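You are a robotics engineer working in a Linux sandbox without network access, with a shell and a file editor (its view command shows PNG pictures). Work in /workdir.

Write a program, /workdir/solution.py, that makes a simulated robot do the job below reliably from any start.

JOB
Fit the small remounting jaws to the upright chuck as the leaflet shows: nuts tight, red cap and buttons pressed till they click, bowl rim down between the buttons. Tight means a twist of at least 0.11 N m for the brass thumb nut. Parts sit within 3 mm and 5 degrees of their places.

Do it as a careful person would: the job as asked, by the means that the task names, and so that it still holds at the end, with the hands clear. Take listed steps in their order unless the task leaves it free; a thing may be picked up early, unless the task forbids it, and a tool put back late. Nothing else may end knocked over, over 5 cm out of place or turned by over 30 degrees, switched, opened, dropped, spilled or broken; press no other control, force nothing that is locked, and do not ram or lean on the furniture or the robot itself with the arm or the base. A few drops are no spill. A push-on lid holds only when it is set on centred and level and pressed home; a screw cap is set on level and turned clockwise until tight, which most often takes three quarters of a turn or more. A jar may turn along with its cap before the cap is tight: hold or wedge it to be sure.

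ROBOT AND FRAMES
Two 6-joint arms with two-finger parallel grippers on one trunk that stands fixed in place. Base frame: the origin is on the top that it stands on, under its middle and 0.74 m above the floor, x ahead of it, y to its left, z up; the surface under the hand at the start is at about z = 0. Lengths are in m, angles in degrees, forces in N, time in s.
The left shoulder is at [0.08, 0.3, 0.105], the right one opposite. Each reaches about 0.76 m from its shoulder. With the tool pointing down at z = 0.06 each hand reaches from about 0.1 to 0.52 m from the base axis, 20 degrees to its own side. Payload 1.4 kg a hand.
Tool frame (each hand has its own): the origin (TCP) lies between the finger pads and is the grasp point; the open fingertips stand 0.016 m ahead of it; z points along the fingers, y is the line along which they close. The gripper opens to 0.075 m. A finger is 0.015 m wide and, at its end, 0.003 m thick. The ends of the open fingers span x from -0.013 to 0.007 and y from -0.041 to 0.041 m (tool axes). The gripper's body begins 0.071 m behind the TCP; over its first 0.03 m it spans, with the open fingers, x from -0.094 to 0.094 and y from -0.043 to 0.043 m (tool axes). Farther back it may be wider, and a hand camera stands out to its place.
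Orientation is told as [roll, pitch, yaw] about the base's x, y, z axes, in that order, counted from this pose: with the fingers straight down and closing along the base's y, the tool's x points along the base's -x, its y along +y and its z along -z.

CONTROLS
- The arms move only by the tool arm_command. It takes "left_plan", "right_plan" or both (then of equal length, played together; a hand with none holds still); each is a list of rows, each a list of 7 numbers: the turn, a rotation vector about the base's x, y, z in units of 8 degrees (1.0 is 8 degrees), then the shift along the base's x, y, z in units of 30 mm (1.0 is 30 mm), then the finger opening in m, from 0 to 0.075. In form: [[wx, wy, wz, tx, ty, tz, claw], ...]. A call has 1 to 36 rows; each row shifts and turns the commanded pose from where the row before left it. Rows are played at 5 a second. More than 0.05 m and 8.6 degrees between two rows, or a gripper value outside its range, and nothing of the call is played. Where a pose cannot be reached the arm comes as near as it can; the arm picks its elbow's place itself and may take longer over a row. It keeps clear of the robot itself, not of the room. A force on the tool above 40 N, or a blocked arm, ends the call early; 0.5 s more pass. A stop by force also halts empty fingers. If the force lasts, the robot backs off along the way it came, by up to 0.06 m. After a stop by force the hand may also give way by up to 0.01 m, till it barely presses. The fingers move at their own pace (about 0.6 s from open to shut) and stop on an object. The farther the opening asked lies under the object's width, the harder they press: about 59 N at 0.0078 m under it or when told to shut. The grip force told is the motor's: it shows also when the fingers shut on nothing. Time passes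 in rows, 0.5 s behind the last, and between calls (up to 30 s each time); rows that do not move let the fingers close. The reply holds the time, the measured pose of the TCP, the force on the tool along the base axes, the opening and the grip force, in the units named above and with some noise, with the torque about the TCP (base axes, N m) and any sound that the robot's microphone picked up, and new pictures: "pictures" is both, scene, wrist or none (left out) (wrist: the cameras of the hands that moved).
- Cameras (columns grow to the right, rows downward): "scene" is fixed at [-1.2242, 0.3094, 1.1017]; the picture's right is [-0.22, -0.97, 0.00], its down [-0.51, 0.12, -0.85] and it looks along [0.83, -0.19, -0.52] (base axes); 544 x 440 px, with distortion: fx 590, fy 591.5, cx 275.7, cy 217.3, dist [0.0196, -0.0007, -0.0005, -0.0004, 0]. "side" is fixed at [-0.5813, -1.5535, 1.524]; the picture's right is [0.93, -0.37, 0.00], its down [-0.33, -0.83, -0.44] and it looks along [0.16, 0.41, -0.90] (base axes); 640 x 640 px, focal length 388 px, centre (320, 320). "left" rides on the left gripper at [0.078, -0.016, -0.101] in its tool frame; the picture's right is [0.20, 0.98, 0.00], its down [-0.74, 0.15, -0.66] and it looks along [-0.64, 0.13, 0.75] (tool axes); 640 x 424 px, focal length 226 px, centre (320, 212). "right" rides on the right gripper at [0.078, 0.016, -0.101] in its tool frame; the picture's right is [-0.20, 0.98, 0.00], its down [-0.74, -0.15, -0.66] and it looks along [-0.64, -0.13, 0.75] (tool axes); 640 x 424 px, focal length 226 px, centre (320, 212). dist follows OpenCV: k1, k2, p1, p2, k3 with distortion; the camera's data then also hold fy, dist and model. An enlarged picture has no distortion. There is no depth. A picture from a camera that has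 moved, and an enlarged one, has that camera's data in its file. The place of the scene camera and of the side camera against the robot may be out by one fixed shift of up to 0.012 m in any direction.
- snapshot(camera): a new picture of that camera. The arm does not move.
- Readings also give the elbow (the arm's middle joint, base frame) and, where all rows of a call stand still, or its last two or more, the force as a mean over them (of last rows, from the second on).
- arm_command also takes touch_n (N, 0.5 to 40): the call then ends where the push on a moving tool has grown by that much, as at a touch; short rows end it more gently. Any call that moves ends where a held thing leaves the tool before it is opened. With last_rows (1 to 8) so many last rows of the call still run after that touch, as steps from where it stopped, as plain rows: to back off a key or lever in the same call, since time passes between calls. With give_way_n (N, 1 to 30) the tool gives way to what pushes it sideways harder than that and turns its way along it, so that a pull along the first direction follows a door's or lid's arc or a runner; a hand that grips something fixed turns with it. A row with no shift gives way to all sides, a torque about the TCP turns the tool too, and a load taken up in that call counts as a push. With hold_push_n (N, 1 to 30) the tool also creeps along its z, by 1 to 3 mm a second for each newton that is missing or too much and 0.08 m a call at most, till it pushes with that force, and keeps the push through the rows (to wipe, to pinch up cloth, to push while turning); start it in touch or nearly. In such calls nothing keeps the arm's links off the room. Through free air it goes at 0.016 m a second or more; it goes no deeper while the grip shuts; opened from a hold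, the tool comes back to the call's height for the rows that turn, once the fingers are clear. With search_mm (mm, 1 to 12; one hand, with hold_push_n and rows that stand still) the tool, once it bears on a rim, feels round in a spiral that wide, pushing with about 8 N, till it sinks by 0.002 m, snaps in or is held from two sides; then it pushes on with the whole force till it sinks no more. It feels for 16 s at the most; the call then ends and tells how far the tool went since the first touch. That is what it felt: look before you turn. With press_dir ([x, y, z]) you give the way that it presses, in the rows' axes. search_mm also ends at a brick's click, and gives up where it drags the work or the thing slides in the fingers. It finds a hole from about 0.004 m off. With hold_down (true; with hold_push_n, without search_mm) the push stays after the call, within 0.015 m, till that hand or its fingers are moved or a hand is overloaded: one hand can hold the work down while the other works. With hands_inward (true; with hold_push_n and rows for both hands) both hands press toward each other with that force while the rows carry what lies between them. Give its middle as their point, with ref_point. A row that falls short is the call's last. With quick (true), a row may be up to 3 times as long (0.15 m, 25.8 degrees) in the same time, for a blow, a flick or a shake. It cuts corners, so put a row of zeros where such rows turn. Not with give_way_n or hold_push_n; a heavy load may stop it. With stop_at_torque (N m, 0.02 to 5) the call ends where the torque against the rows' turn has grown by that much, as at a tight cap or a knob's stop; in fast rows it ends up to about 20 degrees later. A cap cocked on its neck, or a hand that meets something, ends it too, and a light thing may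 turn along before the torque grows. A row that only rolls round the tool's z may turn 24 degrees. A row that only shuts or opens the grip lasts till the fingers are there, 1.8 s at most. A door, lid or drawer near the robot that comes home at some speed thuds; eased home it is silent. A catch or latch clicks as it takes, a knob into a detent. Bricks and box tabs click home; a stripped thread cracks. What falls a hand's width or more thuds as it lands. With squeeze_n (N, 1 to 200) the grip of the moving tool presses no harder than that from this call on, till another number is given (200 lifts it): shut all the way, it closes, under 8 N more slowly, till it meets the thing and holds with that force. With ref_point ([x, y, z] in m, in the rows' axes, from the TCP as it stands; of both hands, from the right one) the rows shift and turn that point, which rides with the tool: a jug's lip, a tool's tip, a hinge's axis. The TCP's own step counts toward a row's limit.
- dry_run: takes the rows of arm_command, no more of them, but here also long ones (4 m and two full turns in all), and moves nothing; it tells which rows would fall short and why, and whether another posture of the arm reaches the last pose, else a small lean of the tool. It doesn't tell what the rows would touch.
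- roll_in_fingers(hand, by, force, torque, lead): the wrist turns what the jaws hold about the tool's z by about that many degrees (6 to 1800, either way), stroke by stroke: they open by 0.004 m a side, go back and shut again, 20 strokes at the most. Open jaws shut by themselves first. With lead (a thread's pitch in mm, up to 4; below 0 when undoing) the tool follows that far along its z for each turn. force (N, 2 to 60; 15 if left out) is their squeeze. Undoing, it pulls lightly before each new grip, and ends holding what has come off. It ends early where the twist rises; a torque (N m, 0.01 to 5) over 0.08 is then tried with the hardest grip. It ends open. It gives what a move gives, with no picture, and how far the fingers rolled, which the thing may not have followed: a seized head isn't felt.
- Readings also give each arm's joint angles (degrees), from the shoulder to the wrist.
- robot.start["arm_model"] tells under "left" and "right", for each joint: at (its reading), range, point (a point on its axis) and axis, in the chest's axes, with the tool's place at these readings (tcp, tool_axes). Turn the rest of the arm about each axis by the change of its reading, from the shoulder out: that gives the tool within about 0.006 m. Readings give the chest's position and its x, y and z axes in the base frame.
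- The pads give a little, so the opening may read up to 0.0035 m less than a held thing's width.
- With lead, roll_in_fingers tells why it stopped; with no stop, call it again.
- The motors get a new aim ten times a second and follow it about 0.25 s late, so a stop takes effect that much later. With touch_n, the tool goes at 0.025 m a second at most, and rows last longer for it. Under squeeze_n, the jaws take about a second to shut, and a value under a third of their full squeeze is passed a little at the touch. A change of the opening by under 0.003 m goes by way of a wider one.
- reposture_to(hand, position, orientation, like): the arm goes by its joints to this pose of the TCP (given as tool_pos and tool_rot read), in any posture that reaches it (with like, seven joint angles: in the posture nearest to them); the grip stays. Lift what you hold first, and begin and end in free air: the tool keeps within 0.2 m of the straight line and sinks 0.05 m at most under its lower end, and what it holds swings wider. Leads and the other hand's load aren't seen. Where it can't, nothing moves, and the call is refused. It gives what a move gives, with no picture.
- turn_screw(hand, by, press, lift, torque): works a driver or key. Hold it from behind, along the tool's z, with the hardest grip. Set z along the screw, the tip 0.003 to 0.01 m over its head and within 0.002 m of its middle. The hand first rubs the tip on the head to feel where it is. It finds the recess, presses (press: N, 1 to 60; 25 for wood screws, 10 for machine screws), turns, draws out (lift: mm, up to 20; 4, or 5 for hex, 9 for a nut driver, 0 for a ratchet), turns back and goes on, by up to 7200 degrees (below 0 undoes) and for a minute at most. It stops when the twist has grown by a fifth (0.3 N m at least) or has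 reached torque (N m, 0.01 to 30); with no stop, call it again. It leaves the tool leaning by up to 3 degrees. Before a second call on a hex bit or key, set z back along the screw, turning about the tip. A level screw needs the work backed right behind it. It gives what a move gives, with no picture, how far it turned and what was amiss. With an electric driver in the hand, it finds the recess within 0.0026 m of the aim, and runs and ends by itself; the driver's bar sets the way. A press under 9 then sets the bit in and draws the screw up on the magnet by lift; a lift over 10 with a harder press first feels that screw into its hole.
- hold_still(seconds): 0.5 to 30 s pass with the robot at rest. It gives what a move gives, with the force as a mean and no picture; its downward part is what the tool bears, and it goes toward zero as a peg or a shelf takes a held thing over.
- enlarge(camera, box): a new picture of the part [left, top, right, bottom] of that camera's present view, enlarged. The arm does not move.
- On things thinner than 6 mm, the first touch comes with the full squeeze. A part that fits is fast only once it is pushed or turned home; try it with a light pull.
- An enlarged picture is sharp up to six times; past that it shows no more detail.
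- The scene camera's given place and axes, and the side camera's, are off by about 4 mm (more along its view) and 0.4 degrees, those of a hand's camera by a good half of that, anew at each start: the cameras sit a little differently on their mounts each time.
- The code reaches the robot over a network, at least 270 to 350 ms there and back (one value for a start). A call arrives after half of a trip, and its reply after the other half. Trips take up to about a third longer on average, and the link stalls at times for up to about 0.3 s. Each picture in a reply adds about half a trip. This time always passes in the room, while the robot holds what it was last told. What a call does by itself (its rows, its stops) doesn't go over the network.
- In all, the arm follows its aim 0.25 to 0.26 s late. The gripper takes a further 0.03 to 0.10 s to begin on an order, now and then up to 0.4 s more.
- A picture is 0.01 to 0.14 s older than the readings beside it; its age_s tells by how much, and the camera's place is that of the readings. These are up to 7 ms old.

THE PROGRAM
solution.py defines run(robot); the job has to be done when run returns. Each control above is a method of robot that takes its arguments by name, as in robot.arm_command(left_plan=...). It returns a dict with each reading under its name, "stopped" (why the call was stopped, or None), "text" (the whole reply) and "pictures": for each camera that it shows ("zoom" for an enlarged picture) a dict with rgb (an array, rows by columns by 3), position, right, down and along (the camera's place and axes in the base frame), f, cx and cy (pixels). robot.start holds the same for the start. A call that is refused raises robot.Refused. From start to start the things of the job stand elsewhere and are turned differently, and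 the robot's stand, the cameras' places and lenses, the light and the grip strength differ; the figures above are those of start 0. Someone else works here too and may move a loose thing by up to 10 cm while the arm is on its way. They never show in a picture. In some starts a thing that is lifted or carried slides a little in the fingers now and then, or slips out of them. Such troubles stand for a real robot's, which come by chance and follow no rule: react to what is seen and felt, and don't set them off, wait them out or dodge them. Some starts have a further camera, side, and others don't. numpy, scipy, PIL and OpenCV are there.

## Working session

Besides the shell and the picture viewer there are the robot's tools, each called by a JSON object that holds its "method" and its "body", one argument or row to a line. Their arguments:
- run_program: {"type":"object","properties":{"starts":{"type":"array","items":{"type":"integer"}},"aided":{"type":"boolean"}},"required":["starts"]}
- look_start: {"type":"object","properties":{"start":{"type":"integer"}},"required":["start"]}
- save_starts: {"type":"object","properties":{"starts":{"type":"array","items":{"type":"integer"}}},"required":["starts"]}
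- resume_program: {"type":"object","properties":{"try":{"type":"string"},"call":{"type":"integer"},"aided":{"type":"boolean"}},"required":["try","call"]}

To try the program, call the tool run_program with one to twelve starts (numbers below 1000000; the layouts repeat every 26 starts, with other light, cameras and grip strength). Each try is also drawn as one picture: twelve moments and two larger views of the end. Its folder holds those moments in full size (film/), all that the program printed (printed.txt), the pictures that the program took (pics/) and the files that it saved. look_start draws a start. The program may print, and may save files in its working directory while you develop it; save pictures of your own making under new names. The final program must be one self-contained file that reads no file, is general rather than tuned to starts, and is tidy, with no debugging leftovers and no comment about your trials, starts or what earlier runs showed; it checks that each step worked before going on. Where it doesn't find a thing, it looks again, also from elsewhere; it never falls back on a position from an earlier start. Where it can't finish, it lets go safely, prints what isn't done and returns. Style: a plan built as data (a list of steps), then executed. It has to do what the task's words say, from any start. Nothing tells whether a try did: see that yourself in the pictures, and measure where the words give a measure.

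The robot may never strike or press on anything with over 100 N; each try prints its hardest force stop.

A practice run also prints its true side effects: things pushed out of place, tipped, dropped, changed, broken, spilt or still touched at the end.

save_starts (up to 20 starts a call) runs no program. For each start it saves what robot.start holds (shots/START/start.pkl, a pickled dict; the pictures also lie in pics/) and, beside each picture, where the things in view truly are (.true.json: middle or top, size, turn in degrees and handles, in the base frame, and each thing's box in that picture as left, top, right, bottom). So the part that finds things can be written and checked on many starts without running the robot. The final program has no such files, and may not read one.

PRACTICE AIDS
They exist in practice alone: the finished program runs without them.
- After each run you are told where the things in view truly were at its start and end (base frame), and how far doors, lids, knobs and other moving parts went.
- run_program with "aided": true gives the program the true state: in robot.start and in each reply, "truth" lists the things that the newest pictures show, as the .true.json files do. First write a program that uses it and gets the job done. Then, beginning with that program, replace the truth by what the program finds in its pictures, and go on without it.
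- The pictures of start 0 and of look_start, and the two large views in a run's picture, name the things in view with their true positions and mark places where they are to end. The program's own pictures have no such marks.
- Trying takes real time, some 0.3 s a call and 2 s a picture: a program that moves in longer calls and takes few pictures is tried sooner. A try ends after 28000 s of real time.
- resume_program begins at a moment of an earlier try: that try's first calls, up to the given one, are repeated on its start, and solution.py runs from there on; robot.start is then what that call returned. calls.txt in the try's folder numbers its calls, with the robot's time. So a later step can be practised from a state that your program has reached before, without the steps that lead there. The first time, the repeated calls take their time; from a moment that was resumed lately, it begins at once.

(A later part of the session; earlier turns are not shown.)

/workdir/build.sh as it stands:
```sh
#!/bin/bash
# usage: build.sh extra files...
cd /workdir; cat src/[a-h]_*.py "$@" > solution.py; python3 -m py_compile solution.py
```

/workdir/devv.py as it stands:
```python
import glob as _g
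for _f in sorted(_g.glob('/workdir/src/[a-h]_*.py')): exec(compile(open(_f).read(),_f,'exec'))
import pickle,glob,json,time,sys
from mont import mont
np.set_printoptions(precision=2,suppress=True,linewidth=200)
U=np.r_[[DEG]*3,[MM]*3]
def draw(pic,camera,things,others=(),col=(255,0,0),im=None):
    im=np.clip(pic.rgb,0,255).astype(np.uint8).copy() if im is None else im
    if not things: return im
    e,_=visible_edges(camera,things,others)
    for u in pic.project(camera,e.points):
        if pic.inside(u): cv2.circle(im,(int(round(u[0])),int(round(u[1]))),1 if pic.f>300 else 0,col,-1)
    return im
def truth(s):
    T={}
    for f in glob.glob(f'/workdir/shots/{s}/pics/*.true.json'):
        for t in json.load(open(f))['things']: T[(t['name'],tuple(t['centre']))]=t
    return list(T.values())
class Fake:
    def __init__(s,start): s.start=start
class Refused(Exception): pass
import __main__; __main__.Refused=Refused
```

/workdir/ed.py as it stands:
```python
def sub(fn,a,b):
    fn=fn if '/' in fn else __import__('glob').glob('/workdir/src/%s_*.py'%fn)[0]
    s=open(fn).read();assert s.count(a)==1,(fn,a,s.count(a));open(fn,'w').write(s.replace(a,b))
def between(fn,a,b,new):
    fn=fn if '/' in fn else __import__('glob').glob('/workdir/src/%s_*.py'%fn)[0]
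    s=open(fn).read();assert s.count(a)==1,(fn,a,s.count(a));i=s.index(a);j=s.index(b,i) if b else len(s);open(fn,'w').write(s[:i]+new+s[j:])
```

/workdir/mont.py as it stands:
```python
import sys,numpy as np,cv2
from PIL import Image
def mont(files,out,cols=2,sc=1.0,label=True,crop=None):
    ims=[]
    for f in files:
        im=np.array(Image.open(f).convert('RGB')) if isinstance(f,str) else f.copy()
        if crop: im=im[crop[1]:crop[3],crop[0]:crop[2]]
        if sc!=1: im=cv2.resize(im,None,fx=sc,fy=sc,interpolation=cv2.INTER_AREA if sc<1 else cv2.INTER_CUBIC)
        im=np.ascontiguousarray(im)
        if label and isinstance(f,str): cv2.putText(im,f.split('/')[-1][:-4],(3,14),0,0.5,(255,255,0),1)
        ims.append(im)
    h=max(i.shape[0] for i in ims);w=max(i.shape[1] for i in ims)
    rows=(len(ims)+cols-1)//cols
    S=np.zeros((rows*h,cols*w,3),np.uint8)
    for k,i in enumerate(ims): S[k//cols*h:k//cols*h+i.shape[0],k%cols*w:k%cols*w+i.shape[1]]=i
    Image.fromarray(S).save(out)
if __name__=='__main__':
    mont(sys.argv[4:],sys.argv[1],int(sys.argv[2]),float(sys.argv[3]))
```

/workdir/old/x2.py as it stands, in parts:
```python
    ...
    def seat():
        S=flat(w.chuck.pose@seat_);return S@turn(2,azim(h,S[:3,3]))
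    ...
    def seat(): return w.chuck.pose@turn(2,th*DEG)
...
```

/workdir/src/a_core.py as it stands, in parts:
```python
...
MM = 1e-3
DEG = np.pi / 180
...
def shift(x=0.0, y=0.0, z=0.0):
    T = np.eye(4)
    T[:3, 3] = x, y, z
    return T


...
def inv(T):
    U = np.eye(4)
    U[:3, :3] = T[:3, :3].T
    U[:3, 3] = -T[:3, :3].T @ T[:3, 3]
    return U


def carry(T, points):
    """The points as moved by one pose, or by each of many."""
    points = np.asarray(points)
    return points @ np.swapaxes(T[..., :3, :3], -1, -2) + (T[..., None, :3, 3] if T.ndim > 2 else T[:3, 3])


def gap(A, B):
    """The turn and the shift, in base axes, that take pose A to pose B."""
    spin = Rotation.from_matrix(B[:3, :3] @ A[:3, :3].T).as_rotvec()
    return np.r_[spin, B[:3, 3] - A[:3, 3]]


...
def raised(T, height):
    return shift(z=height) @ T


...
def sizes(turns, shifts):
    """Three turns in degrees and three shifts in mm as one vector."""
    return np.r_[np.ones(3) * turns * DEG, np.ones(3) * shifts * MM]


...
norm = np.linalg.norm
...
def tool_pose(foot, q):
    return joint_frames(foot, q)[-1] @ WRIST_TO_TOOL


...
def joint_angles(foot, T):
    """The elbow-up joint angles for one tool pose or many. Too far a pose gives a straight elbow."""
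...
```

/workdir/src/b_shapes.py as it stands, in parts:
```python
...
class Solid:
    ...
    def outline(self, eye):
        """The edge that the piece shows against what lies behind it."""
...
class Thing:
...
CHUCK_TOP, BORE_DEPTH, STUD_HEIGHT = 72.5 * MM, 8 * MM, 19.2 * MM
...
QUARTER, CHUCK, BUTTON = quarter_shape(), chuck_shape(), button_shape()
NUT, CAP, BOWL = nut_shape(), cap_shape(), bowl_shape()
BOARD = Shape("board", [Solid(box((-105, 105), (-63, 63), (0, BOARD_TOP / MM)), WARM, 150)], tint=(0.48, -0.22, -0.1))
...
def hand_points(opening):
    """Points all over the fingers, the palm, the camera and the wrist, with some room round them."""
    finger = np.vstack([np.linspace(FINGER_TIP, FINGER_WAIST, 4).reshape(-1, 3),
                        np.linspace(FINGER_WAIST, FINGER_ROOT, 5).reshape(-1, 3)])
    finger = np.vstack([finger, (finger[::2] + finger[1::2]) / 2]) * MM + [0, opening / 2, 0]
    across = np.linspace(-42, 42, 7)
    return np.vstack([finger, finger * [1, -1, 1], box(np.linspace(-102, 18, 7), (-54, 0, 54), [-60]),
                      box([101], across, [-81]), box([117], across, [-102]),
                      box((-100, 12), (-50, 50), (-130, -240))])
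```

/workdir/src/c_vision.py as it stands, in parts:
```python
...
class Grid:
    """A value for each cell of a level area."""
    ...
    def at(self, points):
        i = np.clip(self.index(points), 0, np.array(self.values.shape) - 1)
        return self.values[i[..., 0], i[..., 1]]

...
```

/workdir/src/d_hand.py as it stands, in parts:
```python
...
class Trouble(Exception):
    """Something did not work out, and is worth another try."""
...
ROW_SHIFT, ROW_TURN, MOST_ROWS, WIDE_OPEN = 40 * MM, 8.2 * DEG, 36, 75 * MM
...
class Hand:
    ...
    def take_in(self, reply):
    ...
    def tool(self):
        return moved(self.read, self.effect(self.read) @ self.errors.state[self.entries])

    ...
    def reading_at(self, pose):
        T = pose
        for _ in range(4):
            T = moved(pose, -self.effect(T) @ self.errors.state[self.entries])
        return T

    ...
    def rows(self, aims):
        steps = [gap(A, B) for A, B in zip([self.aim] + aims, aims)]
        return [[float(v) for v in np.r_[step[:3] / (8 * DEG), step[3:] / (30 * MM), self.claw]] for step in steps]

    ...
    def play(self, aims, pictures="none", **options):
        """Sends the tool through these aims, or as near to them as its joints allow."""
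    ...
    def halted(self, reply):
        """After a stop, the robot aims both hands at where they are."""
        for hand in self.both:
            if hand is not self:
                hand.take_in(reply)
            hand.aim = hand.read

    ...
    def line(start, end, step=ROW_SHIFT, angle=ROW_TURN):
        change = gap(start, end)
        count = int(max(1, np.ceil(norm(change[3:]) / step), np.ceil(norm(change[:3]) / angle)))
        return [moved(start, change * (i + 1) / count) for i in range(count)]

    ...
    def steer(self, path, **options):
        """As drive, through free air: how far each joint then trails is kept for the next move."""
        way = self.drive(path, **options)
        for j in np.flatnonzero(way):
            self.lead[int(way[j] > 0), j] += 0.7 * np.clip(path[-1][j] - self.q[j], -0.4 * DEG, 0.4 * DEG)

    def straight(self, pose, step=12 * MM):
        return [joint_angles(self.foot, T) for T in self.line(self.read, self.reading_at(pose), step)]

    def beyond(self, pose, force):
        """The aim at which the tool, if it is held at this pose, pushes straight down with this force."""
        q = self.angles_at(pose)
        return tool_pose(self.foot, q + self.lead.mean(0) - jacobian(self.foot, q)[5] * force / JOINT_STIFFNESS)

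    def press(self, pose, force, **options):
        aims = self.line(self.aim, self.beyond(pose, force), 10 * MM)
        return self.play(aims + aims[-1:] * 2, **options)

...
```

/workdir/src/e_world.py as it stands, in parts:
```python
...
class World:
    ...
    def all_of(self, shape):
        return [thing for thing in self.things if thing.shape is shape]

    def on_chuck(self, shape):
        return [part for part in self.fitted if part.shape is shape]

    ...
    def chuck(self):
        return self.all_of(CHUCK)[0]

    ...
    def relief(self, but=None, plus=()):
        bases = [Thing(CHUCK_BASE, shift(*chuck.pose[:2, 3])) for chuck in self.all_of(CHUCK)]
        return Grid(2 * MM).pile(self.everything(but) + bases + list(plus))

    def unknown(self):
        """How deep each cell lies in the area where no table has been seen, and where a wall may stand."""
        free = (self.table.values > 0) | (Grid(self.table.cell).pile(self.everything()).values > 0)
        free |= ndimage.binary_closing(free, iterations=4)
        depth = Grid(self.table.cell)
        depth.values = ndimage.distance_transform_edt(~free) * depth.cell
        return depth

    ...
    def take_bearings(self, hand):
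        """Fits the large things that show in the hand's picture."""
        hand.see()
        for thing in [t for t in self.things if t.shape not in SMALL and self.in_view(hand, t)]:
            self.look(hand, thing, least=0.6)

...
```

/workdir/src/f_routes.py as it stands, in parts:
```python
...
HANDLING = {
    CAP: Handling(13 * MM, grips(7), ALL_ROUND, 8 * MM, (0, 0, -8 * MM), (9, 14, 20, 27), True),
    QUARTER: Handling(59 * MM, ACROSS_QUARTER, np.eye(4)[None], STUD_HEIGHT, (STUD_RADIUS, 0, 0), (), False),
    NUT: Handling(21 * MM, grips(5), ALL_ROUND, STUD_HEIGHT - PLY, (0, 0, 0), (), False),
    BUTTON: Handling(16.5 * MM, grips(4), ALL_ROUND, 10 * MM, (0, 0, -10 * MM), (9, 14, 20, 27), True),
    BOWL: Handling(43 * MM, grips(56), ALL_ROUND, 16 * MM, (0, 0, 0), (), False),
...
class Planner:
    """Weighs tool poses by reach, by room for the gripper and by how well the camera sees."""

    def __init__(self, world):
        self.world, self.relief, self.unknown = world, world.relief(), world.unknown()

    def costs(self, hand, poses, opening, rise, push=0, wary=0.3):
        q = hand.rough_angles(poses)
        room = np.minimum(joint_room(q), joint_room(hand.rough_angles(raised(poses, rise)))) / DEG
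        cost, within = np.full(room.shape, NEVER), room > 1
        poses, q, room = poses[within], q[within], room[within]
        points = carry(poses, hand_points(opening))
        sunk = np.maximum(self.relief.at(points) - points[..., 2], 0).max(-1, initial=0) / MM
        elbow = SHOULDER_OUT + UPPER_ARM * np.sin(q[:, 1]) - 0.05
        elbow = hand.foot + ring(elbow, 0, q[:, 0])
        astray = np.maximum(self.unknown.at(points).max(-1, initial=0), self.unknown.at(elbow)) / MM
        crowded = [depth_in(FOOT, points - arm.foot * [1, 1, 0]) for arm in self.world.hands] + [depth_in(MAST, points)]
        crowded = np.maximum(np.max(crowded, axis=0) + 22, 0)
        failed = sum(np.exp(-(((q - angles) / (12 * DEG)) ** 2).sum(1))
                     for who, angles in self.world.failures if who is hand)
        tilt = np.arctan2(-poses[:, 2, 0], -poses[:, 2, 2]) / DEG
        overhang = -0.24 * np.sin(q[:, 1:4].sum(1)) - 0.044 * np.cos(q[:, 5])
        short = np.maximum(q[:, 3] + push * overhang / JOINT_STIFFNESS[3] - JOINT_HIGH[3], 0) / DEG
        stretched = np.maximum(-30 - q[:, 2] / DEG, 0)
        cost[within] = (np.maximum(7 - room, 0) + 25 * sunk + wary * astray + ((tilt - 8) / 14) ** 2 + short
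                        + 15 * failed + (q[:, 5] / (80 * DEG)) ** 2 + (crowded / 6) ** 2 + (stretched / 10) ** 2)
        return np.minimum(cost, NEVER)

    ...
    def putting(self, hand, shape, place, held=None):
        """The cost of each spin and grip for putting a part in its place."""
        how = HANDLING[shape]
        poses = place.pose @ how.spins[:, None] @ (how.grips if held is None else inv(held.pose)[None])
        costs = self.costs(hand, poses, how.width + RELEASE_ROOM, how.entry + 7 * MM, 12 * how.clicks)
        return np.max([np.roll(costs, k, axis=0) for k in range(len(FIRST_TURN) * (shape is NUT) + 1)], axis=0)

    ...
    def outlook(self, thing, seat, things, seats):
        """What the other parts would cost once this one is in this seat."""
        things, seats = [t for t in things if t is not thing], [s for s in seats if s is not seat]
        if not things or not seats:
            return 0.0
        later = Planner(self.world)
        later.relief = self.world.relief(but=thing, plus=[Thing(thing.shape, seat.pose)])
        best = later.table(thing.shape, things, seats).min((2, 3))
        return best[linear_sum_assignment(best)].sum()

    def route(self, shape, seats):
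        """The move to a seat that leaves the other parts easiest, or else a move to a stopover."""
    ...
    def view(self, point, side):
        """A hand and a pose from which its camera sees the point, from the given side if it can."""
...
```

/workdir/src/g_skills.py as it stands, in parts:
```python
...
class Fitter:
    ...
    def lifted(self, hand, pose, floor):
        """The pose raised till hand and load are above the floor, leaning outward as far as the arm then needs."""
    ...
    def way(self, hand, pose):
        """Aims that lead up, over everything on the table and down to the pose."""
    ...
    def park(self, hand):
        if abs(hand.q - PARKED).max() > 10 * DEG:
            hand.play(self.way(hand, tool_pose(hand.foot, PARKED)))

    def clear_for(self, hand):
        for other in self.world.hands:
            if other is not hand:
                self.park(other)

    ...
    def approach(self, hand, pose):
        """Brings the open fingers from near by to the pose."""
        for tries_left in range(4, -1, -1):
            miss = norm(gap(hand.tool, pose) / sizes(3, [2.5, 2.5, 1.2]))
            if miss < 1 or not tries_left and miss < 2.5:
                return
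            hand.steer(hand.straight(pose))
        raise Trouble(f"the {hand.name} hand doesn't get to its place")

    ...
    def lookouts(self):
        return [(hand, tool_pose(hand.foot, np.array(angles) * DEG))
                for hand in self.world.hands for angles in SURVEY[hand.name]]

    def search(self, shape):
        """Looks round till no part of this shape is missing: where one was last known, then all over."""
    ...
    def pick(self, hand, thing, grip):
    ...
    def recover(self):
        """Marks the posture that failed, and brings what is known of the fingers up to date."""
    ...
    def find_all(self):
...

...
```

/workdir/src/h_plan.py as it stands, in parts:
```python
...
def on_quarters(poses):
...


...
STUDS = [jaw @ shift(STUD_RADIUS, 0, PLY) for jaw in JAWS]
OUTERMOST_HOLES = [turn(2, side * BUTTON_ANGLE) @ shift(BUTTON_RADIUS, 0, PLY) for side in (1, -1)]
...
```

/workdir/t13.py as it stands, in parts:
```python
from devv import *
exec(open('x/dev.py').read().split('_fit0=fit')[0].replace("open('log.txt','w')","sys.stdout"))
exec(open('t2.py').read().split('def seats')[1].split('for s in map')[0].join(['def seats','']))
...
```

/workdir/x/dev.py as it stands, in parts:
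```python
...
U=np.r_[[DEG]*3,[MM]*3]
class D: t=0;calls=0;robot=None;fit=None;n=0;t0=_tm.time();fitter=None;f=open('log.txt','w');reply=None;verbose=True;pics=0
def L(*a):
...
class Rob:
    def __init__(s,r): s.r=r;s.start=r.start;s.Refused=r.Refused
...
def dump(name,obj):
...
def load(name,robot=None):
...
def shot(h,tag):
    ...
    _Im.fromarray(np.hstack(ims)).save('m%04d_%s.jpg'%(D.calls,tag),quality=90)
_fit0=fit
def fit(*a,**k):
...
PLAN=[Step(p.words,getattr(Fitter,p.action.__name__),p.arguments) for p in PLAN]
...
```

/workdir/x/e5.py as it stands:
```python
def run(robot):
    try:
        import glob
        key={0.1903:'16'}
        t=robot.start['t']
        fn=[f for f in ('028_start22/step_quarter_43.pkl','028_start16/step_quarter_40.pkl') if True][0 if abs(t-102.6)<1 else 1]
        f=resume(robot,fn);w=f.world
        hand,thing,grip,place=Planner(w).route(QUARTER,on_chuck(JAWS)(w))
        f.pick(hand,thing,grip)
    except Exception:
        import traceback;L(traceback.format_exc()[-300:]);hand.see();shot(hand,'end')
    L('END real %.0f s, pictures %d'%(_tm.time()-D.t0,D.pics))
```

{"method": "resume_program", "body": {
  "try": "028_start22",
  "call": 43
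}}

```text
start 22: the program crashed; ended at 103 s after 0 calls; force stops 0; side effects: none; picture: runs/031_start22/film.png
truly, at the start (base frame, m): small plywood quarter middle [0.301, -0.333, 0.006], turned -71.0 degrees; small plywood quarter middle [0.463, 0.034, 0.006], turned -88.0 degrees; small plywood quarter middle [0.455, -0.302, 0.006], turned -68.0 degrees; small plywood quarter middle [0.204, -0.095, 0.006], turned -91.0 degrees; rough ash bowl middle [0.575, 0.294, 0.032], turned 44.0 degrees; red dust cap middle [0.252, 0.122, 0.023], turned -122.0 degrees; brass thumb nut middle [0.305, 0.287, 0.025], turned -122.0 degrees; black jaw button middle [0.341, 0.264, 0.021], turned -122.0 degrees; black jaw button middle [0.376, 0.242, 0.021], turned -122.0 degrees; black jaw button middle [0.318, 0.229, 0.021], turned -122.0 degrees; black jaw button middle [0.354, 0.206, 0.021], turned -122.0 degrees; black jaw button middle [0.332, 0.171, 0.021], turned -122.0 degrees; button board middle [0.296, 0.193, 0.009], turned -122.0 degrees; padauk wedge middle [0.363, -0.515, 0.012], turned -90.0 degrees; maple wedge middle [0.293, -0.515, 0.012], turned -90.0 degrees; walnut floor disc middle [0.503, -0.55, 0.012], turned -90.0 degrees
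truly, at the end (base frame, m): small plywood quarter middle [0.301, -0.333, 0.006], turned -71.0 degrees; small plywood quarter middle [0.463, 0.034, 0.006], turned -88.0 degrees; small plywood quarter middle [0.455, -0.302, 0.006], turned -68.0 degrees; rough ash bowl middle [0.575, 0.294, 0.032], turned 44.0 degrees; red dust cap middle [0.348, -0.06, 0.069], turned -152.0 degrees; brass thumb nut middle [0.305, 0.287, 0.025], turned -122.0 degrees; black jaw button middle [0.341, 0.264, 0.021], turned -122.0 degrees; black jaw button middle [0.376, 0.242, 0.021], turned -122.0 degrees; brass thumb nut middle [0.283, 0.251, 0.025], turned -122.0 degrees; black jaw button middle [0.318, 0.229, 0.021], turned -122.0 degrees; black jaw button middle [0.354, 0.206, 0.021], turned -122.0 degrees; brass thumb nut middle [0.261, 0.215, 0.025], turned -122.0 degrees; black jaw button middle [0.296, 0.193, 0.021], turned -122.0 degrees; black jaw button middle [0.332, 0.171, 0.021], turned -122.0 degrees; black jaw button middle [0.274, 0.157, 0.021], turned -122.0 degrees; black jaw button middle [0.309, 0.135, 0.021], turned -122.0 degrees
Traceback (most recent call last):
  File "solution.py", line 1872, in run
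    f=resume(robot,fn);w=f.world
      ^^^^^^
NameError: name 'resume' is not defined

During handling of the above exception, another exception occurred:

Traceback (most recent call last):
  File "solution.py", line 1876, in run
    import traceback;L(traceback.format_exc()[-300:]);hand.see();shot(hand,'end')
                                                      ^^^^
UnboundLocalError: cannot access local variable 'hand' where it is not associated with a value
```

{"method": "resume_program", "body": {
  "try": "028_start16",
  "call": 40
}}

```text
start 16: the program crashed; ended at 113 s after 0 calls; force stops 0; side effects: none; picture: runs/032_start16/film.png
truly, at the start (base frame, m): small plywood quarter middle [0.126, -0.01, 0.006], turned -118.0 degrees; small plywood quarter middle [0.482, 0.15, 0.006], turned -94.0 degrees; small plywood quarter middle [0.217, 0.269, 0.006], turned 176.0 degrees; small plywood quarter middle [0.47, 0.417, 0.006], turned -82.0 degrees; rough ash bowl middle [0.574, 0.625, 0.032], turned -101.0 degrees; red dust cap middle [0.343, 0.422, 0.023], turned -56.0 degrees; brass thumb nut middle [0.204, 0.553, 0.025], turned 145.0 degrees; black jaw button middle [0.248, 0.562, 0.021], turned -56.0 degrees; black jaw button middle [0.283, 0.585, 0.021], turned -56.0 degrees; brass thumb nut middle [0.237, 0.503, 0.025], turned -56.0 degrees; black jaw button middle [0.272, 0.527, 0.021], turned -56.0 degrees; brass thumb nut middle [0.261, 0.468, 0.025], turned -56.0 degrees; black jaw button middle [0.296, 0.492, 0.021], turned -56.0 degrees; brass thumb nut middle [0.284, 0.434, 0.025], turned -56.0 degrees; black jaw button middle [0.319, 0.457, 0.021], turned -56.0 degrees; maple wedge middle [0.363, -0.3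, 0.012], turned -90.0 degrees
truly, at the end (base frame, m): small plywood quarter middle [0.126, -0.01, 0.006], turned -118.0 degrees; small plywood quarter middle [0.482, 0.15, 0.006], turned -94.0 degrees; small plywood quarter middle [0.217, 0.269, 0.006], turned 176.0 degrees; small plywood quarter middle [0.47, 0.417, 0.006], turned -82.0 degrees; rough ash bowl middle [0.574, 0.625, 0.032], turned -101.0 degrees; red dust cap middle [0.348, 0.24, 0.069], turned -100.0 degrees; brass thumb nut middle [0.205, 0.553, 0.025], turned 145.0 degrees; black jaw button middle [0.249, 0.561, 0.021], turned -56.0 degrees; black jaw button middle [0.283, 0.585, 0.021], turned -56.0 degrees; brass thumb nut middle [0.237, 0.503, 0.025], turned -56.0 degrees; black jaw button middle [0.272, 0.526, 0.021], turned -56.0 degrees; brass thumb nut middle [0.261, 0.468, 0.025], turned -56.0 degrees; black jaw button middle [0.295, 0.492, 0.021], turned -56.0 degrees; brass thumb nut middle [0.284, 0.433, 0.025], turned -56.0 degrees; black jaw button middle [0.319, 0.457, 0.021], turned -56.0 degrees; button board middle [0.296, 0.492, 0.009], turned -56.0 degrees
Traceback (most recent call last):
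  File "solution.py", line 1872, in run
    f=resume(robot,fn);w=f.world
      ^^^^^^
NameError: name 'resume' is not defined

During handling of the above exception, another exception occurred:

Traceback (most recent call last):
  File "solution.py", line 1876, in run
    import traceback;L(traceback.format_exc()[-300:]);hand.see();shot(hand,'end')
                                                      ^^^^
UnboundLocalError: cannot access local variable 'hand' where it is not associated with a value
```

```bash
cd /workdir; cat >> x/dev.py <<'E'
def resume(robot,fn):
    R=Rob(robot);f=D.fitter=load('/workdir/runs/'+fn,R);f.refusal=robot.Refused;D.t=robot.start['t']
    for h in f.world.hands: h.both=f.world.hands
    return f
E
./build.sh x/dev.py x/e5.py
```

```text
(no output)
```

{"method": "resume_program", "body": {
  "try": "028_start22",
  "call": 43
}}

```text
start 22: the program ran to its end; ended at 123 s after 8 calls; force stops 0; side effects: rj quarter1 is still touched; picture: runs/033_start22/film.png
truly, at the start (base frame, m): small plywood quarter middle [0.301, -0.333, 0.006], turned -71.0 degrees; small plywood quarter middle [0.463, 0.034, 0.006], turned -88.0 degrees; small plywood quarter middle [0.455, -0.302, 0.006], turned -68.0 degrees; small plywood quarter middle [0.204, -0.095, 0.006], turned -91.0 degrees; rough ash bowl middle [0.575, 0.294, 0.032], turned 44.0 degrees; red dust cap middle [0.252, 0.122, 0.023], turned -122.0 degrees; brass thumb nut middle [0.305, 0.287, 0.025], turned -122.0 degrees; black jaw button middle [0.341, 0.264, 0.021], turned -122.0 degrees; black jaw button middle [0.376, 0.242, 0.021], turned -122.0 degrees; black jaw button middle [0.318, 0.229, 0.021], turned -122.0 degrees; black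 jaw button middle [0.354, 0.206, 0.021], turned -122.0 degrees; black jaw button middle [0.332, 0.171, 0.021], turned -122.0 degrees; button board middle [0.296, 0.193, 0.009], turned -122.0 degrees; padauk wedge middle [0.363, -0.515, 0.012], turned -90.0 degrees; maple wedge middle [0.293, -0.515, 0.012], turned -90.0 degrees; walnut floor disc middle [0.503, -0.55, 0.012], turned -90.0 degrees
truly, at the end (base frame, m): small plywood quarter middle [0.301, -0.333, 0.006], turned -71.0 degrees; small plywood quarter middle [0.462, 0.034, 0.022], turned -87.0 degrees; small plywood quarter middle [0.455, -0.302, 0.006], turned -68.0 degrees; small plywood quarter middle [0.204, -0.095, 0.006], turned -91.0 degrees; rough ash bowl middle [0.575, 0.294, 0.032], turned 44.0 degrees; red dust cap middle [0.348, -0.06, 0.069], turned -152.0 degrees; leaflet middle [0.64, -0.057, 0.133], turned -88.0 degrees; button board middle [0.296, 0.193, 0.009], turned -122.0 degrees
```

```bash
cd /workdir; cut -c1-220 runs/033_start22/log.txt; grep -h "steer\|look" /dev/null
```

```text
 103.1 #0 PICK left quarter [451.  40.   6.] tilt 12 q [-35.  48. -30. -29. -10. -51.] real 2
 116.8 #4   look l quarter True q1.00 n182 [-0.16  0.1  -0.08  0.38 -0.69  1.27]
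 119.2 #5   steer miss [ 0.13  0.31  0.07 -1.41  0.09  0.32] dq [-0.06  0.04 -0.13  0.4  -0.03  0.14] lead [ 0.06  0.52  0.84 -1.13 -0.48 -0.62] F [1.0, -0.9, 5.7]
 121.1 #7   look l quarter True q0.94 n153 [ 0.01  0.05  0.47  0.29 -0.3  -0.29]
 123.2 #8   held [-0.12  0.07 -0.6  -0.46  0.73  0.48] op 0.0581
 123.2 #8 END real 25 s, pictures 4
```

```bash
cd /workdir; cat > t14.py <<'E'
from devv import *
exec(open('x/dev.py').read().split('_fit0=fit')[0].replace("open('log.txt','w')","sys.stdout"))
for fn in sys.argv[1:]:
    f=load(fn);w=f.world;h,q=f.goal
    T=tool_pose(h.foot,q)
    print(fn[5:],h.name,'miss',gap(T,h.read)/U,'dq',(h.q-q)/DEG,'q',(q/DEG).round(),'aim-q',(joint_angles(h.foot,h.aim)-h.q)/DEG,'lead',h.lead.T.ravel()/DEG,'tool z %.1f'%(h.tool[2,3]/MM))
E
python3 t14.py runs/028_start22/trouble0048.pkl runs/028_start22/trouble0747.pkl runs/028_start16/trouble*.pkl runs/028_start18/trouble*.pkl runs/028_start23/trouble*.pkl runs/026_start9/trouble0085.pkl runs/026_start15/trouble0130.pkl; grep -A8 "#48 TROUBLE" runs/028_start22/log.txt | cut -c1-150
```

```text
028_start22/trouble0048.pkl left miss [-0.15  0.08 -0.04  0.59 -0.6   2.05] dq [ 0.04  0.19 -0.81  0.61 -0.18 -0.04] q [-35.  48. -30. -29. -10. -51.] aim-q [0. 0. 0. 0. 0. 0.] lead [-0.29  0.21 -0.72  0.48 -0.29  0.71 -0.87  0.23 -0.45  0.45 -0.39  0.41] tool z 17.8
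028_start22/trouble0747.pkl left miss [ 0.23 -0.26  0.02  0.41 -0.32  3.21] dq [-0.12 -0.14 -0.44  0.31  0.27  0.03] q [ -1.  44. -35. -34.   0.   1.] aim-q [-0.02  0.62 -1.    0.73  0.04 -0.02] lead [-0.04  0.17 -1.17  0.58 -0.95  0.73 -0.96  0.72 -0.32  0.47 -0.37  0.41] tool z 72.0
028_start16/trouble0048.pkl left miss [-0.29 -0.67  0.27  0.04 -1.34 14.86] dq [-0.26 -2.03 -2.29  3.67 -0.04  0.56] q [-10. -20.  54. -47.   7.  28.] aim-q [-0.61  4.69  3.72 -5.93  1.24  1.2 ] lead [-0.64 -0.04 -0.36  2.24 -0.64  1.76 -2.17  0.33 -0.33  1.19  0.29  1.22] tool z 33.8
028_start18/trouble0064.pkl left miss [-0.18 -0.27  0.17 -0.51 -1.2   4.06] dq [-0.14 -0.51 -0.01  0.14 -0.05  0.32] q [-24.  49. -33. -18. -11. -88.] aim-q [-0.55  2.88  1.01 -1.43  0.48  0.22] lead [-0.53  0.27  0.09  2.69 -1.42  0.92 -1.33  1.11 -0.31  0.47 -0.32  0.24] tool z 22.4
028_start18/trouble0380.pkl left miss [-0.07  0.17 -0.07 -0.12 -0.29  1.73] dq [ 0.02  0.19 -0.69  0.57 -0.16 -0.1 ] q [-38.  35. -28.  -8.  13.  89.] aim-q [-0.01  0.88 -1.02  0.36  0.37 -0.86] lead [-0.03  0.35 -0.69  0.9  -1.06  0.16  0.09  0.42 -0.47  0.46 -0.89 -0.81] tool z 105.2
028_start23/trouble0329.pkl left miss [ 0.29 -0.03 -0.02 -1.12  1.61  1.  ] dq [-0.05 -0.26  0.06  0.39  0.23  0.03] q [-45.  15.   1. -17.   5. 111.] aim-q [-0.01 -0.79 -1.44  0.04  0.43  0.02] lead [-0.13  0.21 -0.84  0.59 -1.34 -0.01  0.07  0.7  -0.38  0.49 -0.24  0.21] tool z 104.7
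026_start9/trouble0085.pkl right miss [-0.25  1.43 -0.1   0.32  0.38 -0.37] dq [-0.1   1.56 -2.11  1.98  0.29 -0.  ] q [ 22.  25.  -9. -18.  11.  68.] aim-q [0. 0. 0. 0. 0. 0.] lead [ 0.08  0.6  -1.48 -0.   -0.2   1.08 -0.94 -0.04 -0.47  0.03 -0.66 -0.13] tool z 88.6
026_start15/trouble0130.pkl right miss [-0.31  1.42 -0.19  0.56 -0.28 -0.13] dq [-0.22  1.41 -1.28  1.31  0.18  0.03] q [ 19.  -2.  24. -21.  -3. -89.] aim-q [0. 0. 0. 0. 0. 0.] lead [ 0.24  0.76 -0.94  0.26 -0.55  0.51 -0.53  0.55 -0.54  0.36 -0.59 -0.03] tool z 88.8
 119.0 #48 TROUBLE the left hand stopped: stopped in row 4 (left hand): the force on the tool passed its limit at 40 N (the readings are from after th
 121.1 #50 PICK right quarter [194. -93.   6.] tilt 5 q [ 58.   4.  35. -45.   3.  33.] real 203
 135.4 #54   look r quarter True q0.99 n181 [ 0.06  0.08 -0.05 -0.21  0.33 -0.07]
 139.2 #57   look r quarter True q0.99 n158 [-0.03  0.05 -1.1  -0.6   0.71  0.25]
 141.3 #58   held [ 0.2   0.09  0.99 -1.41 -0.83  0.99] op 0.0582
 141.3 #58 PUT right [337. -55.  73.]
 148.5 #61   hold True q0.81 n130 [-0.05 -0.01  0.13 -0.05 -0.03 -0.02] op 0.0582
 148.5 #61   look r chuck True q0.82 n172 [ 0.09  0.19 -0.07  0.69 -0.97  0.27]
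 148.5 #61   aim tip [-1.13  1.14 35.2 ] lean 0.2
```

```bash
cd /workdir; cat > t15.py <<'E'
from devv import *
exec(open('x/dev.py').read().split('_fit0=fit')[0].replace("open('log.txt','w')","sys.stdout"))
for fn in sys.argv[1:]:
    f=load(fn);w=f.world;h,q=f.goal;P=Planner(w)
    H=hand_points(h.claw);p=carry(h.tool,H)
    for r in (0,2,4,6):
        R=Grid(2*MM);R.values=ndimage.grey_dilation(P.relief.values,size=(2*r+1,2*r+1));d=R.at(p)-p[:,2];d[H[:,2]>-.03]=-1;i=d.argmax();print(r,round(d[i]/MM,1),H[i]/MM,p[i]/MM,end='|')
    print(P.unknown.at(p).max(),p[:,0].max(),p[p[:,0].argmax()])
E
python3 t15.py runs/028_start16/trouble0048.pkl runs/028_start18/trouble0064.pkl;  python3 mont.py v/a.png 1 1 runs/028_start16/m0048_pickfail.jpg runs/028_start18/m0064_pickfail.jpg 2>&1 | tail -1;  ls runs/028_start16/m00[45]* runs/028_start18/m00[56]*; grep -n "^4[2-5] " runs/028_start16/calls.txt;  ls runs/028_start16/pics | sed -n 18,34p | tr '\n' ' '
```

```text
0 -23.5 [-62.75 -38.25 -49.  ] [288.3  248.29  95.8 ]|2 -4.3 [-62.75 -38.25 -49.  ] [288.3  248.29  95.8 ]|4 -4.3 [-62.75 -38.25 -49.  ] [288.3  248.29  95.8 ]|6 10.8 [-51.5 -38.  -36. ] [280.61 245.74  80.64]|0.0 0.3272650986494965 [0.33 0.25 0.12]
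0 -11.8 [-82. -54. -60.] [421.06  75.83  97.51]|2 3.0 [-62.75 -59.75 -49.  ] [421.44  93.31  82.73]|4 18.0 [-51.5 -54.  -36. ] [429.83  99.13  67.75]|6 18.0 [-51.5 -54.  -36. ] [429.83  99.13  67.75]|0.02 0.5806533921662664 [0.58 0.23 0.1 ]
FileNotFoundError: [Errno 2] No such file or directory: 'runs/028_start16/m0048_pickfail.jpg'
runs/028_start16/m0040_put.jpg
runs/028_start18/m0050_lined.jpg
runs/028_start18/m0056_put.jpg
42:42 119.9 s arm_command
43:43 120.5 s enlarge
44:44 122.4 s arm_command
45:45 123.9 s arm_command
009_left.png 011_left.json 011_left.png 015_right.json 015_right.png 016_right.json 016_right.png 018_right.json 018_right.png 020_right.json 020_right.png 023_left.json 023_left.png 026_left.json 026_left.png 028_zoom.json 028_zoom.png 
```

```bash
cd /workdir; for s in 026_start2 026_start15; do grep -B5 -A4 "left the tool" runs/$s/log.txt | grep -v "<<" | cut -c1-130; done; cat > t14.py <<'E'
from devv import *
exec(open('x/dev.py').read().split('_fit0=fit')[0].replace("open('log.txt','w')","sys.stdout"))
for fn in sys.argv[1:]:
    f=load(fn);w=f.world;h,q=f.goal
    print(fn[5:],h.name,h.tool[:3,3]/MM,h.opening)
E
python3 t14.py runs/026_start2/trouble*.pkl runs/026_start15/trouble0087.pkl; grep -c . runs/0{24,26,28}_*/log.txt > /dev/null; for f in runs/0{24,26,28}_*/log.txt; do python3 - $f <<'E'
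import sys,re
o=[]
for l in open(sys.argv[1]):
    if 'PICK' in l: sh=l.split()[4];first=True
    m=re.search(r'hold True q(\S+) n(\d+) \[(.*?)\]',l)
    if m and first:
        v=[float(x) for x in m[3].split()];first=False
        if abs(v[2])>3 or max(abs(v[3]),abs(v[4]))>1.5: o.append((sh,v[2:5],m[1]))
if o: print(sys.argv[1],o)
E
done
```

```text
 103.6 #34 PICK right quarter [438. -64.   6.] tilt 5 q [ 34.  47. -26. -19.   4.  70.] real 148
 111.7 #37   look r quarter True q0.99 n180 [-0.01 -0.02  0.13 -0.51 -0.    0.99]
 116.0 #40   look r quarter True q0.98 n159 [-0.14  0.05  0.89 -0.92  0.13  0.08]
 118.2 #41   held [-0.24 -0.05 -0.86 -0.7  -0.9   0.72] op 0.0586
 118.2 #41 PUT right [ 305. -155.   72.]
 121.5 #43 TROUBLE the right hand stopped: stopped in row 10 (right hand): the held thing left the tool; the commanded pose is now
 129.1 #47   look r quarter True q0.97 n177 [ 0.08  0.01 -0.14 -0.23 -0.7  -0.41]
 129.1 #47   look r board True q1.00 n65 [ 0.13 -0.02 -0.04  0.58  0.46  0.84]
 129.1 #47   look r chuck True q0.78 n201 [ 0.    0.07 -0.01  0.55 -0.03  0.08]
 129.1 #47   found quarter [442. -66.   6.] q1.00 n173 [  0.03  -0.1   14.82 -12.12  12.32   0.17]
--
 288.1 #147   look r nut True q0.95 n89 [-0.06  0.05  0.01 -0.22 -0.04  0.26]
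 296.1 #153   look r board True q0.97 n109 [ 0.14 -0.02  0.07 -0.1   0.67 -0.01]
 296.1 #153   look r nut True q0.97 n63 [-0.05  0.03 -0.   -0.34  0.4   0.27]
 298.4 #154   held [-0.05  0.5   0.1   2.   -0.06  1.2 ] op 0.0205
 298.4 #154 PUT right [ 305. -203.   85.]
 301.2 #156 TROUBLE the right hand stopped: stopped in row 8 (right hand): the held thing left the tool; the commanded pose is now
 307.6 #160   look r board True q0.87 n109 [ 0.04 -0.08 -0.07  1.34  0.01 -0.39]
 307.6 #160   look r chuck True q0.78 n593 [-0.01  0.08 -0.14 -0.35 -0.09  0.66]
 307.6 #160   found nut [213.   2.  25.] q0.85 n80 [ 0.01 -0.01 -0.   -0.57 -1.01 -0.03]
 307.6 #160 PICK right nut [213.   2.  25.] tilt 5 q [ 62.  22.   7. -31.  -1.  -1.] real 405
 158.1 #76 PICK right quarter [ 470. -363.    6.] tilt 5 q [-13.  38. -12. -27.  -3. -72.] real 193
 168.5 #80   look r quarter True q0.99 n180 [-0.29 -0.15  0.05  1.02  0.61  1.04]
 173.9 #84   look r quarter True q0.96 n160 [ 0.01  0.05  0.36 -0.67  0.96  0.  ]
 176.0 #85   held [-0.38 -0.1  -0.29 -0.7   1.1   0.16] op 0.0586
 176.0 #85 PUT right [ 351. -162.   72.]
 179.6 #87 TROUBLE the right hand stopped: stopped in row 13 (right hand): the held thing left the tool; the commanded pose is now
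 186.9 #91   look r chuck True q0.81 n385 [ 0.04 -0.17  0.13 -0.07  1.19 -0.2 ]
 186.9 #91   found quarter [ 455. -305.    6.] q1.00 n182 [ 0.03  0.1   0.36 -5.36  7.11 -0.42]
 186.9 #91 PICK right quarter [ 455. -305.    6.] tilt 5 q [ -0.  32.  -2. -33.  -0. -32.] real 222
 193.9 #94   look r quarter True q0.99 n165 [-0.21 -0.06 -0.08 -0.55  0.14  0.72]
026_start2/trouble0043.pkl right [ 379.26 -147.32  131.07] 0.0
026_start2/trouble0156.pkl right [258.21 -78.54 132.31] 0.0
026_start15/trouble0087.pkl right [ 413.53 -238.4   129.5 ] 0.0002
runs/024_start10/log.txt [('nut', [-0.23, 3.08, 4.36], '0.88')]
runs/024_start3/log.txt [('nut', [10.16, 1.42, -2.48], '0.56')]
runs/024_start4/log.txt [('nut', [6.95, 0.4, -0.93], '0.56')]
runs/026_start11/log.txt [('cap', [-1.22, 2.0, -4.19], '0.89'), ('quarter', [8.41, 0.35, 1.42], '0.81')]
runs/028_start19/log.txt [('button', [0.53, 3.95, -3.94], '1.00'), ('bowl', [0.91, 3.17, 3.52], '0.56')]
```

```bash
cd /workdir; python3 - <<'E'
from ed import *
# gentler, surer approach
between('g','        for tries_left in range(4, -1, -1):\n            miss = norm(gap','        raise Trouble(f"the {hand.name} hand doesn','''        for allowance in (1, 1, 1.2, 1.5, 2, 2.5):
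            if norm(gap(hand.tool, pose) / sizes(3, [2.5, 2.5, 1.2])) < allowance:
                return
            hand.steer(hand.straight(pose))
''')
sub('d','''        return [joint_angles(self.foot, T) for T in self.line(self.read, self.reading_at(pose), step)]''',
'''        """Joint angles along a straight line to the pose. The last step is taken slowly."""
        poses = [self.read] + self.line(self.read, self.reading_at(pose), step)
        return [joint_angles(self.foot, T) for T in poses[1:-1] + self.line(poses[-2], poses[-1], step / 3)]''')
sub('d','aims = self.line(self.aim, self.beyond(pose, force), 10 * MM)','aims = self.line(self.aim, self.beyond(pose, force), 6 * MM)')
sub('b','''    finger = np.vstack([finger, (finger[::2] + finger[1::2]) / 2]) * MM + [0, opening / 2, 0]''',
'''    finger = np.linspace(finger[::2], finger[1::2], 4).reshape(-1, 3) * MM + [0, opening / 2, 0]''')
sub('f','''        self.world, self.relief, self.unknown = world, world.relief(), world.unknown()
''','''        self.world, self.relief, self.unknown = world, relief or world.relief(), world.unknown()
        self.fringe = Grid(self.relief.cell)
        self.fringe.values = ndimage.grey_dilation(self.relief.values, size=9)
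''')
sub('f','def __init__(self, world):\n        self.world, self.relief','def __init__(self, world, relief=None):\n        self.world, self.relief')
sub('f','''        later = Planner(self.world)
        later.relief = self.world.relief(but=thing, plus=[Thing(thing.shape, seat.pose)])
''','''        later = Planner(self.world, self.world.relief(but=thing, plus=[Thing(thing.shape, seat.pose)]))
''')
sub('f','''        points = carry(poses, hand_points(opening))
        sunk = np.maximum(self.relief.at(points) - points[..., 2], 0).max(-1, initial=0) / MM
''','''        outline = hand_points(opening)
        points = carry(poses, outline)
        upper = points[:, outline[:, 2] < -20 * MM]
        sunk = (self.relief.at(points) - points[..., 2]).max(-1, initial=0) / MM
        grazing = np.minimum((self.fringe.at(upper) - upper[..., 2] + 3 * MM).max(-1, initial=0) / MM, 25)
''')
sub('f','''        cost[within] = (np.maximum(7 - room, 0) + 25 * sunk + wary * astray + ((tilt - 8) / 14) ** 2 + short
''','''        cost[within] = (np.maximum(7 - room, 0) + 25 * sunk + grazing + wary * astray + ((tilt - 8) / 14) ** 2 + short
''')
E
python3 t13.py 028_start21 028_start18 028_start16
cat > x/e7.py <<'E'
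def run(robot):
    R=Rob(robot);f=Fitter(R);w=f.world
    rng=np.random.default_rng(int(abs(robot.start['right_tool_pos'][2])*1e5))
    try:
        f.find_all()
        def drop(shape,seats):
            hand,thing,grip,place=Planner(w).route(shape,seats)
            f.pick(hand,thing,grip)
            how=HANDLING[shape];spin=how.spins[Planner(w).putting(hand,shape,place,hand.held).argmin()]
            aims=f.way(hand,f.lifted(hand,raised(place.pose@spin@inv(hand.held.pose),how.entry+18*MM),0))
            k=int(rng.integers(1,len(aims)));rows=hand.rows(aims[:k+4])
            for r in rows[k:]: r[6]=how.width+.008
            hand.claw=how.width+.008;hand.held=None;hand.aim=aims[:k+4][-1]
            r=hand.take_in(R.arm_command(**{hand.name+'_plan':rows[:36]}))
            if r['stopped']: hand.halted(r)
            L('DROP',shape.name,k,len(aims),(aims[max(k-1,0)][:3,3]/MM).round())
            hand.claw=WIDE_OPEN
        PLAN[2].action(f,*PLAN[2].arguments)
        for shape,n,seats in ((CAP,1,on_chuck([shift(z=-BORE_DEPTH)])),(NUT,4,on_chuck(STUDS)),(BUTTON,8,on_quarters(OUTERMOST_HOLES))):
            for i in range(n):
                try: drop(shape,seats(w))
                except Trouble as t: L('TROUBLE',t);f.recover()
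        dump('dropped_%d.pkl'%D.calls,f)
        views=f.lookouts()+[Planner(w).view(p,s*DEG) for p in (w.chuck.centre,w.all_of(BOARD)[0].centre,(w.chuck.centre+w.all_of(BOARD)[0].centre)/2) for s in (-60,60)]
        for hand,pose in views:
            if hand is None: continue
            f.clear_for(hand);aims=f.way(hand,pose);hand.play(aims+aims[-1:]*2,pictures='wrist');w.take_bearings(hand)
            dump('view%04d_%s.pkl'%(D.calls,hand.name),f);shot(hand,'view')
        for hand in w.hands: f.park(hand)
    except Exception:
        import traceback;L(traceback.format_exc());print('CRASH')
E
./build.sh x/dev.py x/e7.py
```

```text
028_start21 [ 0.3 -0.1]  cap:R5(0,0)  qua:R5o2(0,0) R20o-3(2,0) L20o36(4,0) R5o2(1,0)  nut:R5(0,0)[r5/232] R5(0,0)[r5/240] R12(0,0)[r5/232] R20(0,1)[r5/232]  but:R5(0,0) R5(0,0) R12(0,0) R12(0,0) L12(0,0) R12(0,0) L12(0,0) L12(0,0)  bow:L27(1,1) 8s
028_start18 [0.35 0.04]  cap:L5(0,0)  qua:R12o-2(0,0) L5o2(6,0) R20o-26(1,0) L5o-2(0,0)  nut:L12(0,0)[l12/187] L12(0,0)[r5/232] L5(0,0)[l5/232] L5(0,0)[l5/232]  but:L12(0,0) L20(0,0) L12(0,0) L5(0,0) L5(0,0) L20(0,0) L5(0,0) L5(0,0)  bow:L27(1,1) 6s
028_start16 [0.34 0.24]  cap:L5(0,0)  qua:L27o19(33,2) L5o2(0,0) L5o-2(1,0) L5o25(0,0)  nut:L5(0,0)[l5/232] L5(0,0)[l5/232] L5(0,0)[l5/240] L5(0,0)[l5/240]  but:L5(0,0) L5(0,0) L5(0,0) L5(0,0) L5(0,0) L5(0,0) L5(0,0) L5(0,0)  bow:L41(6,5) 5s
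```

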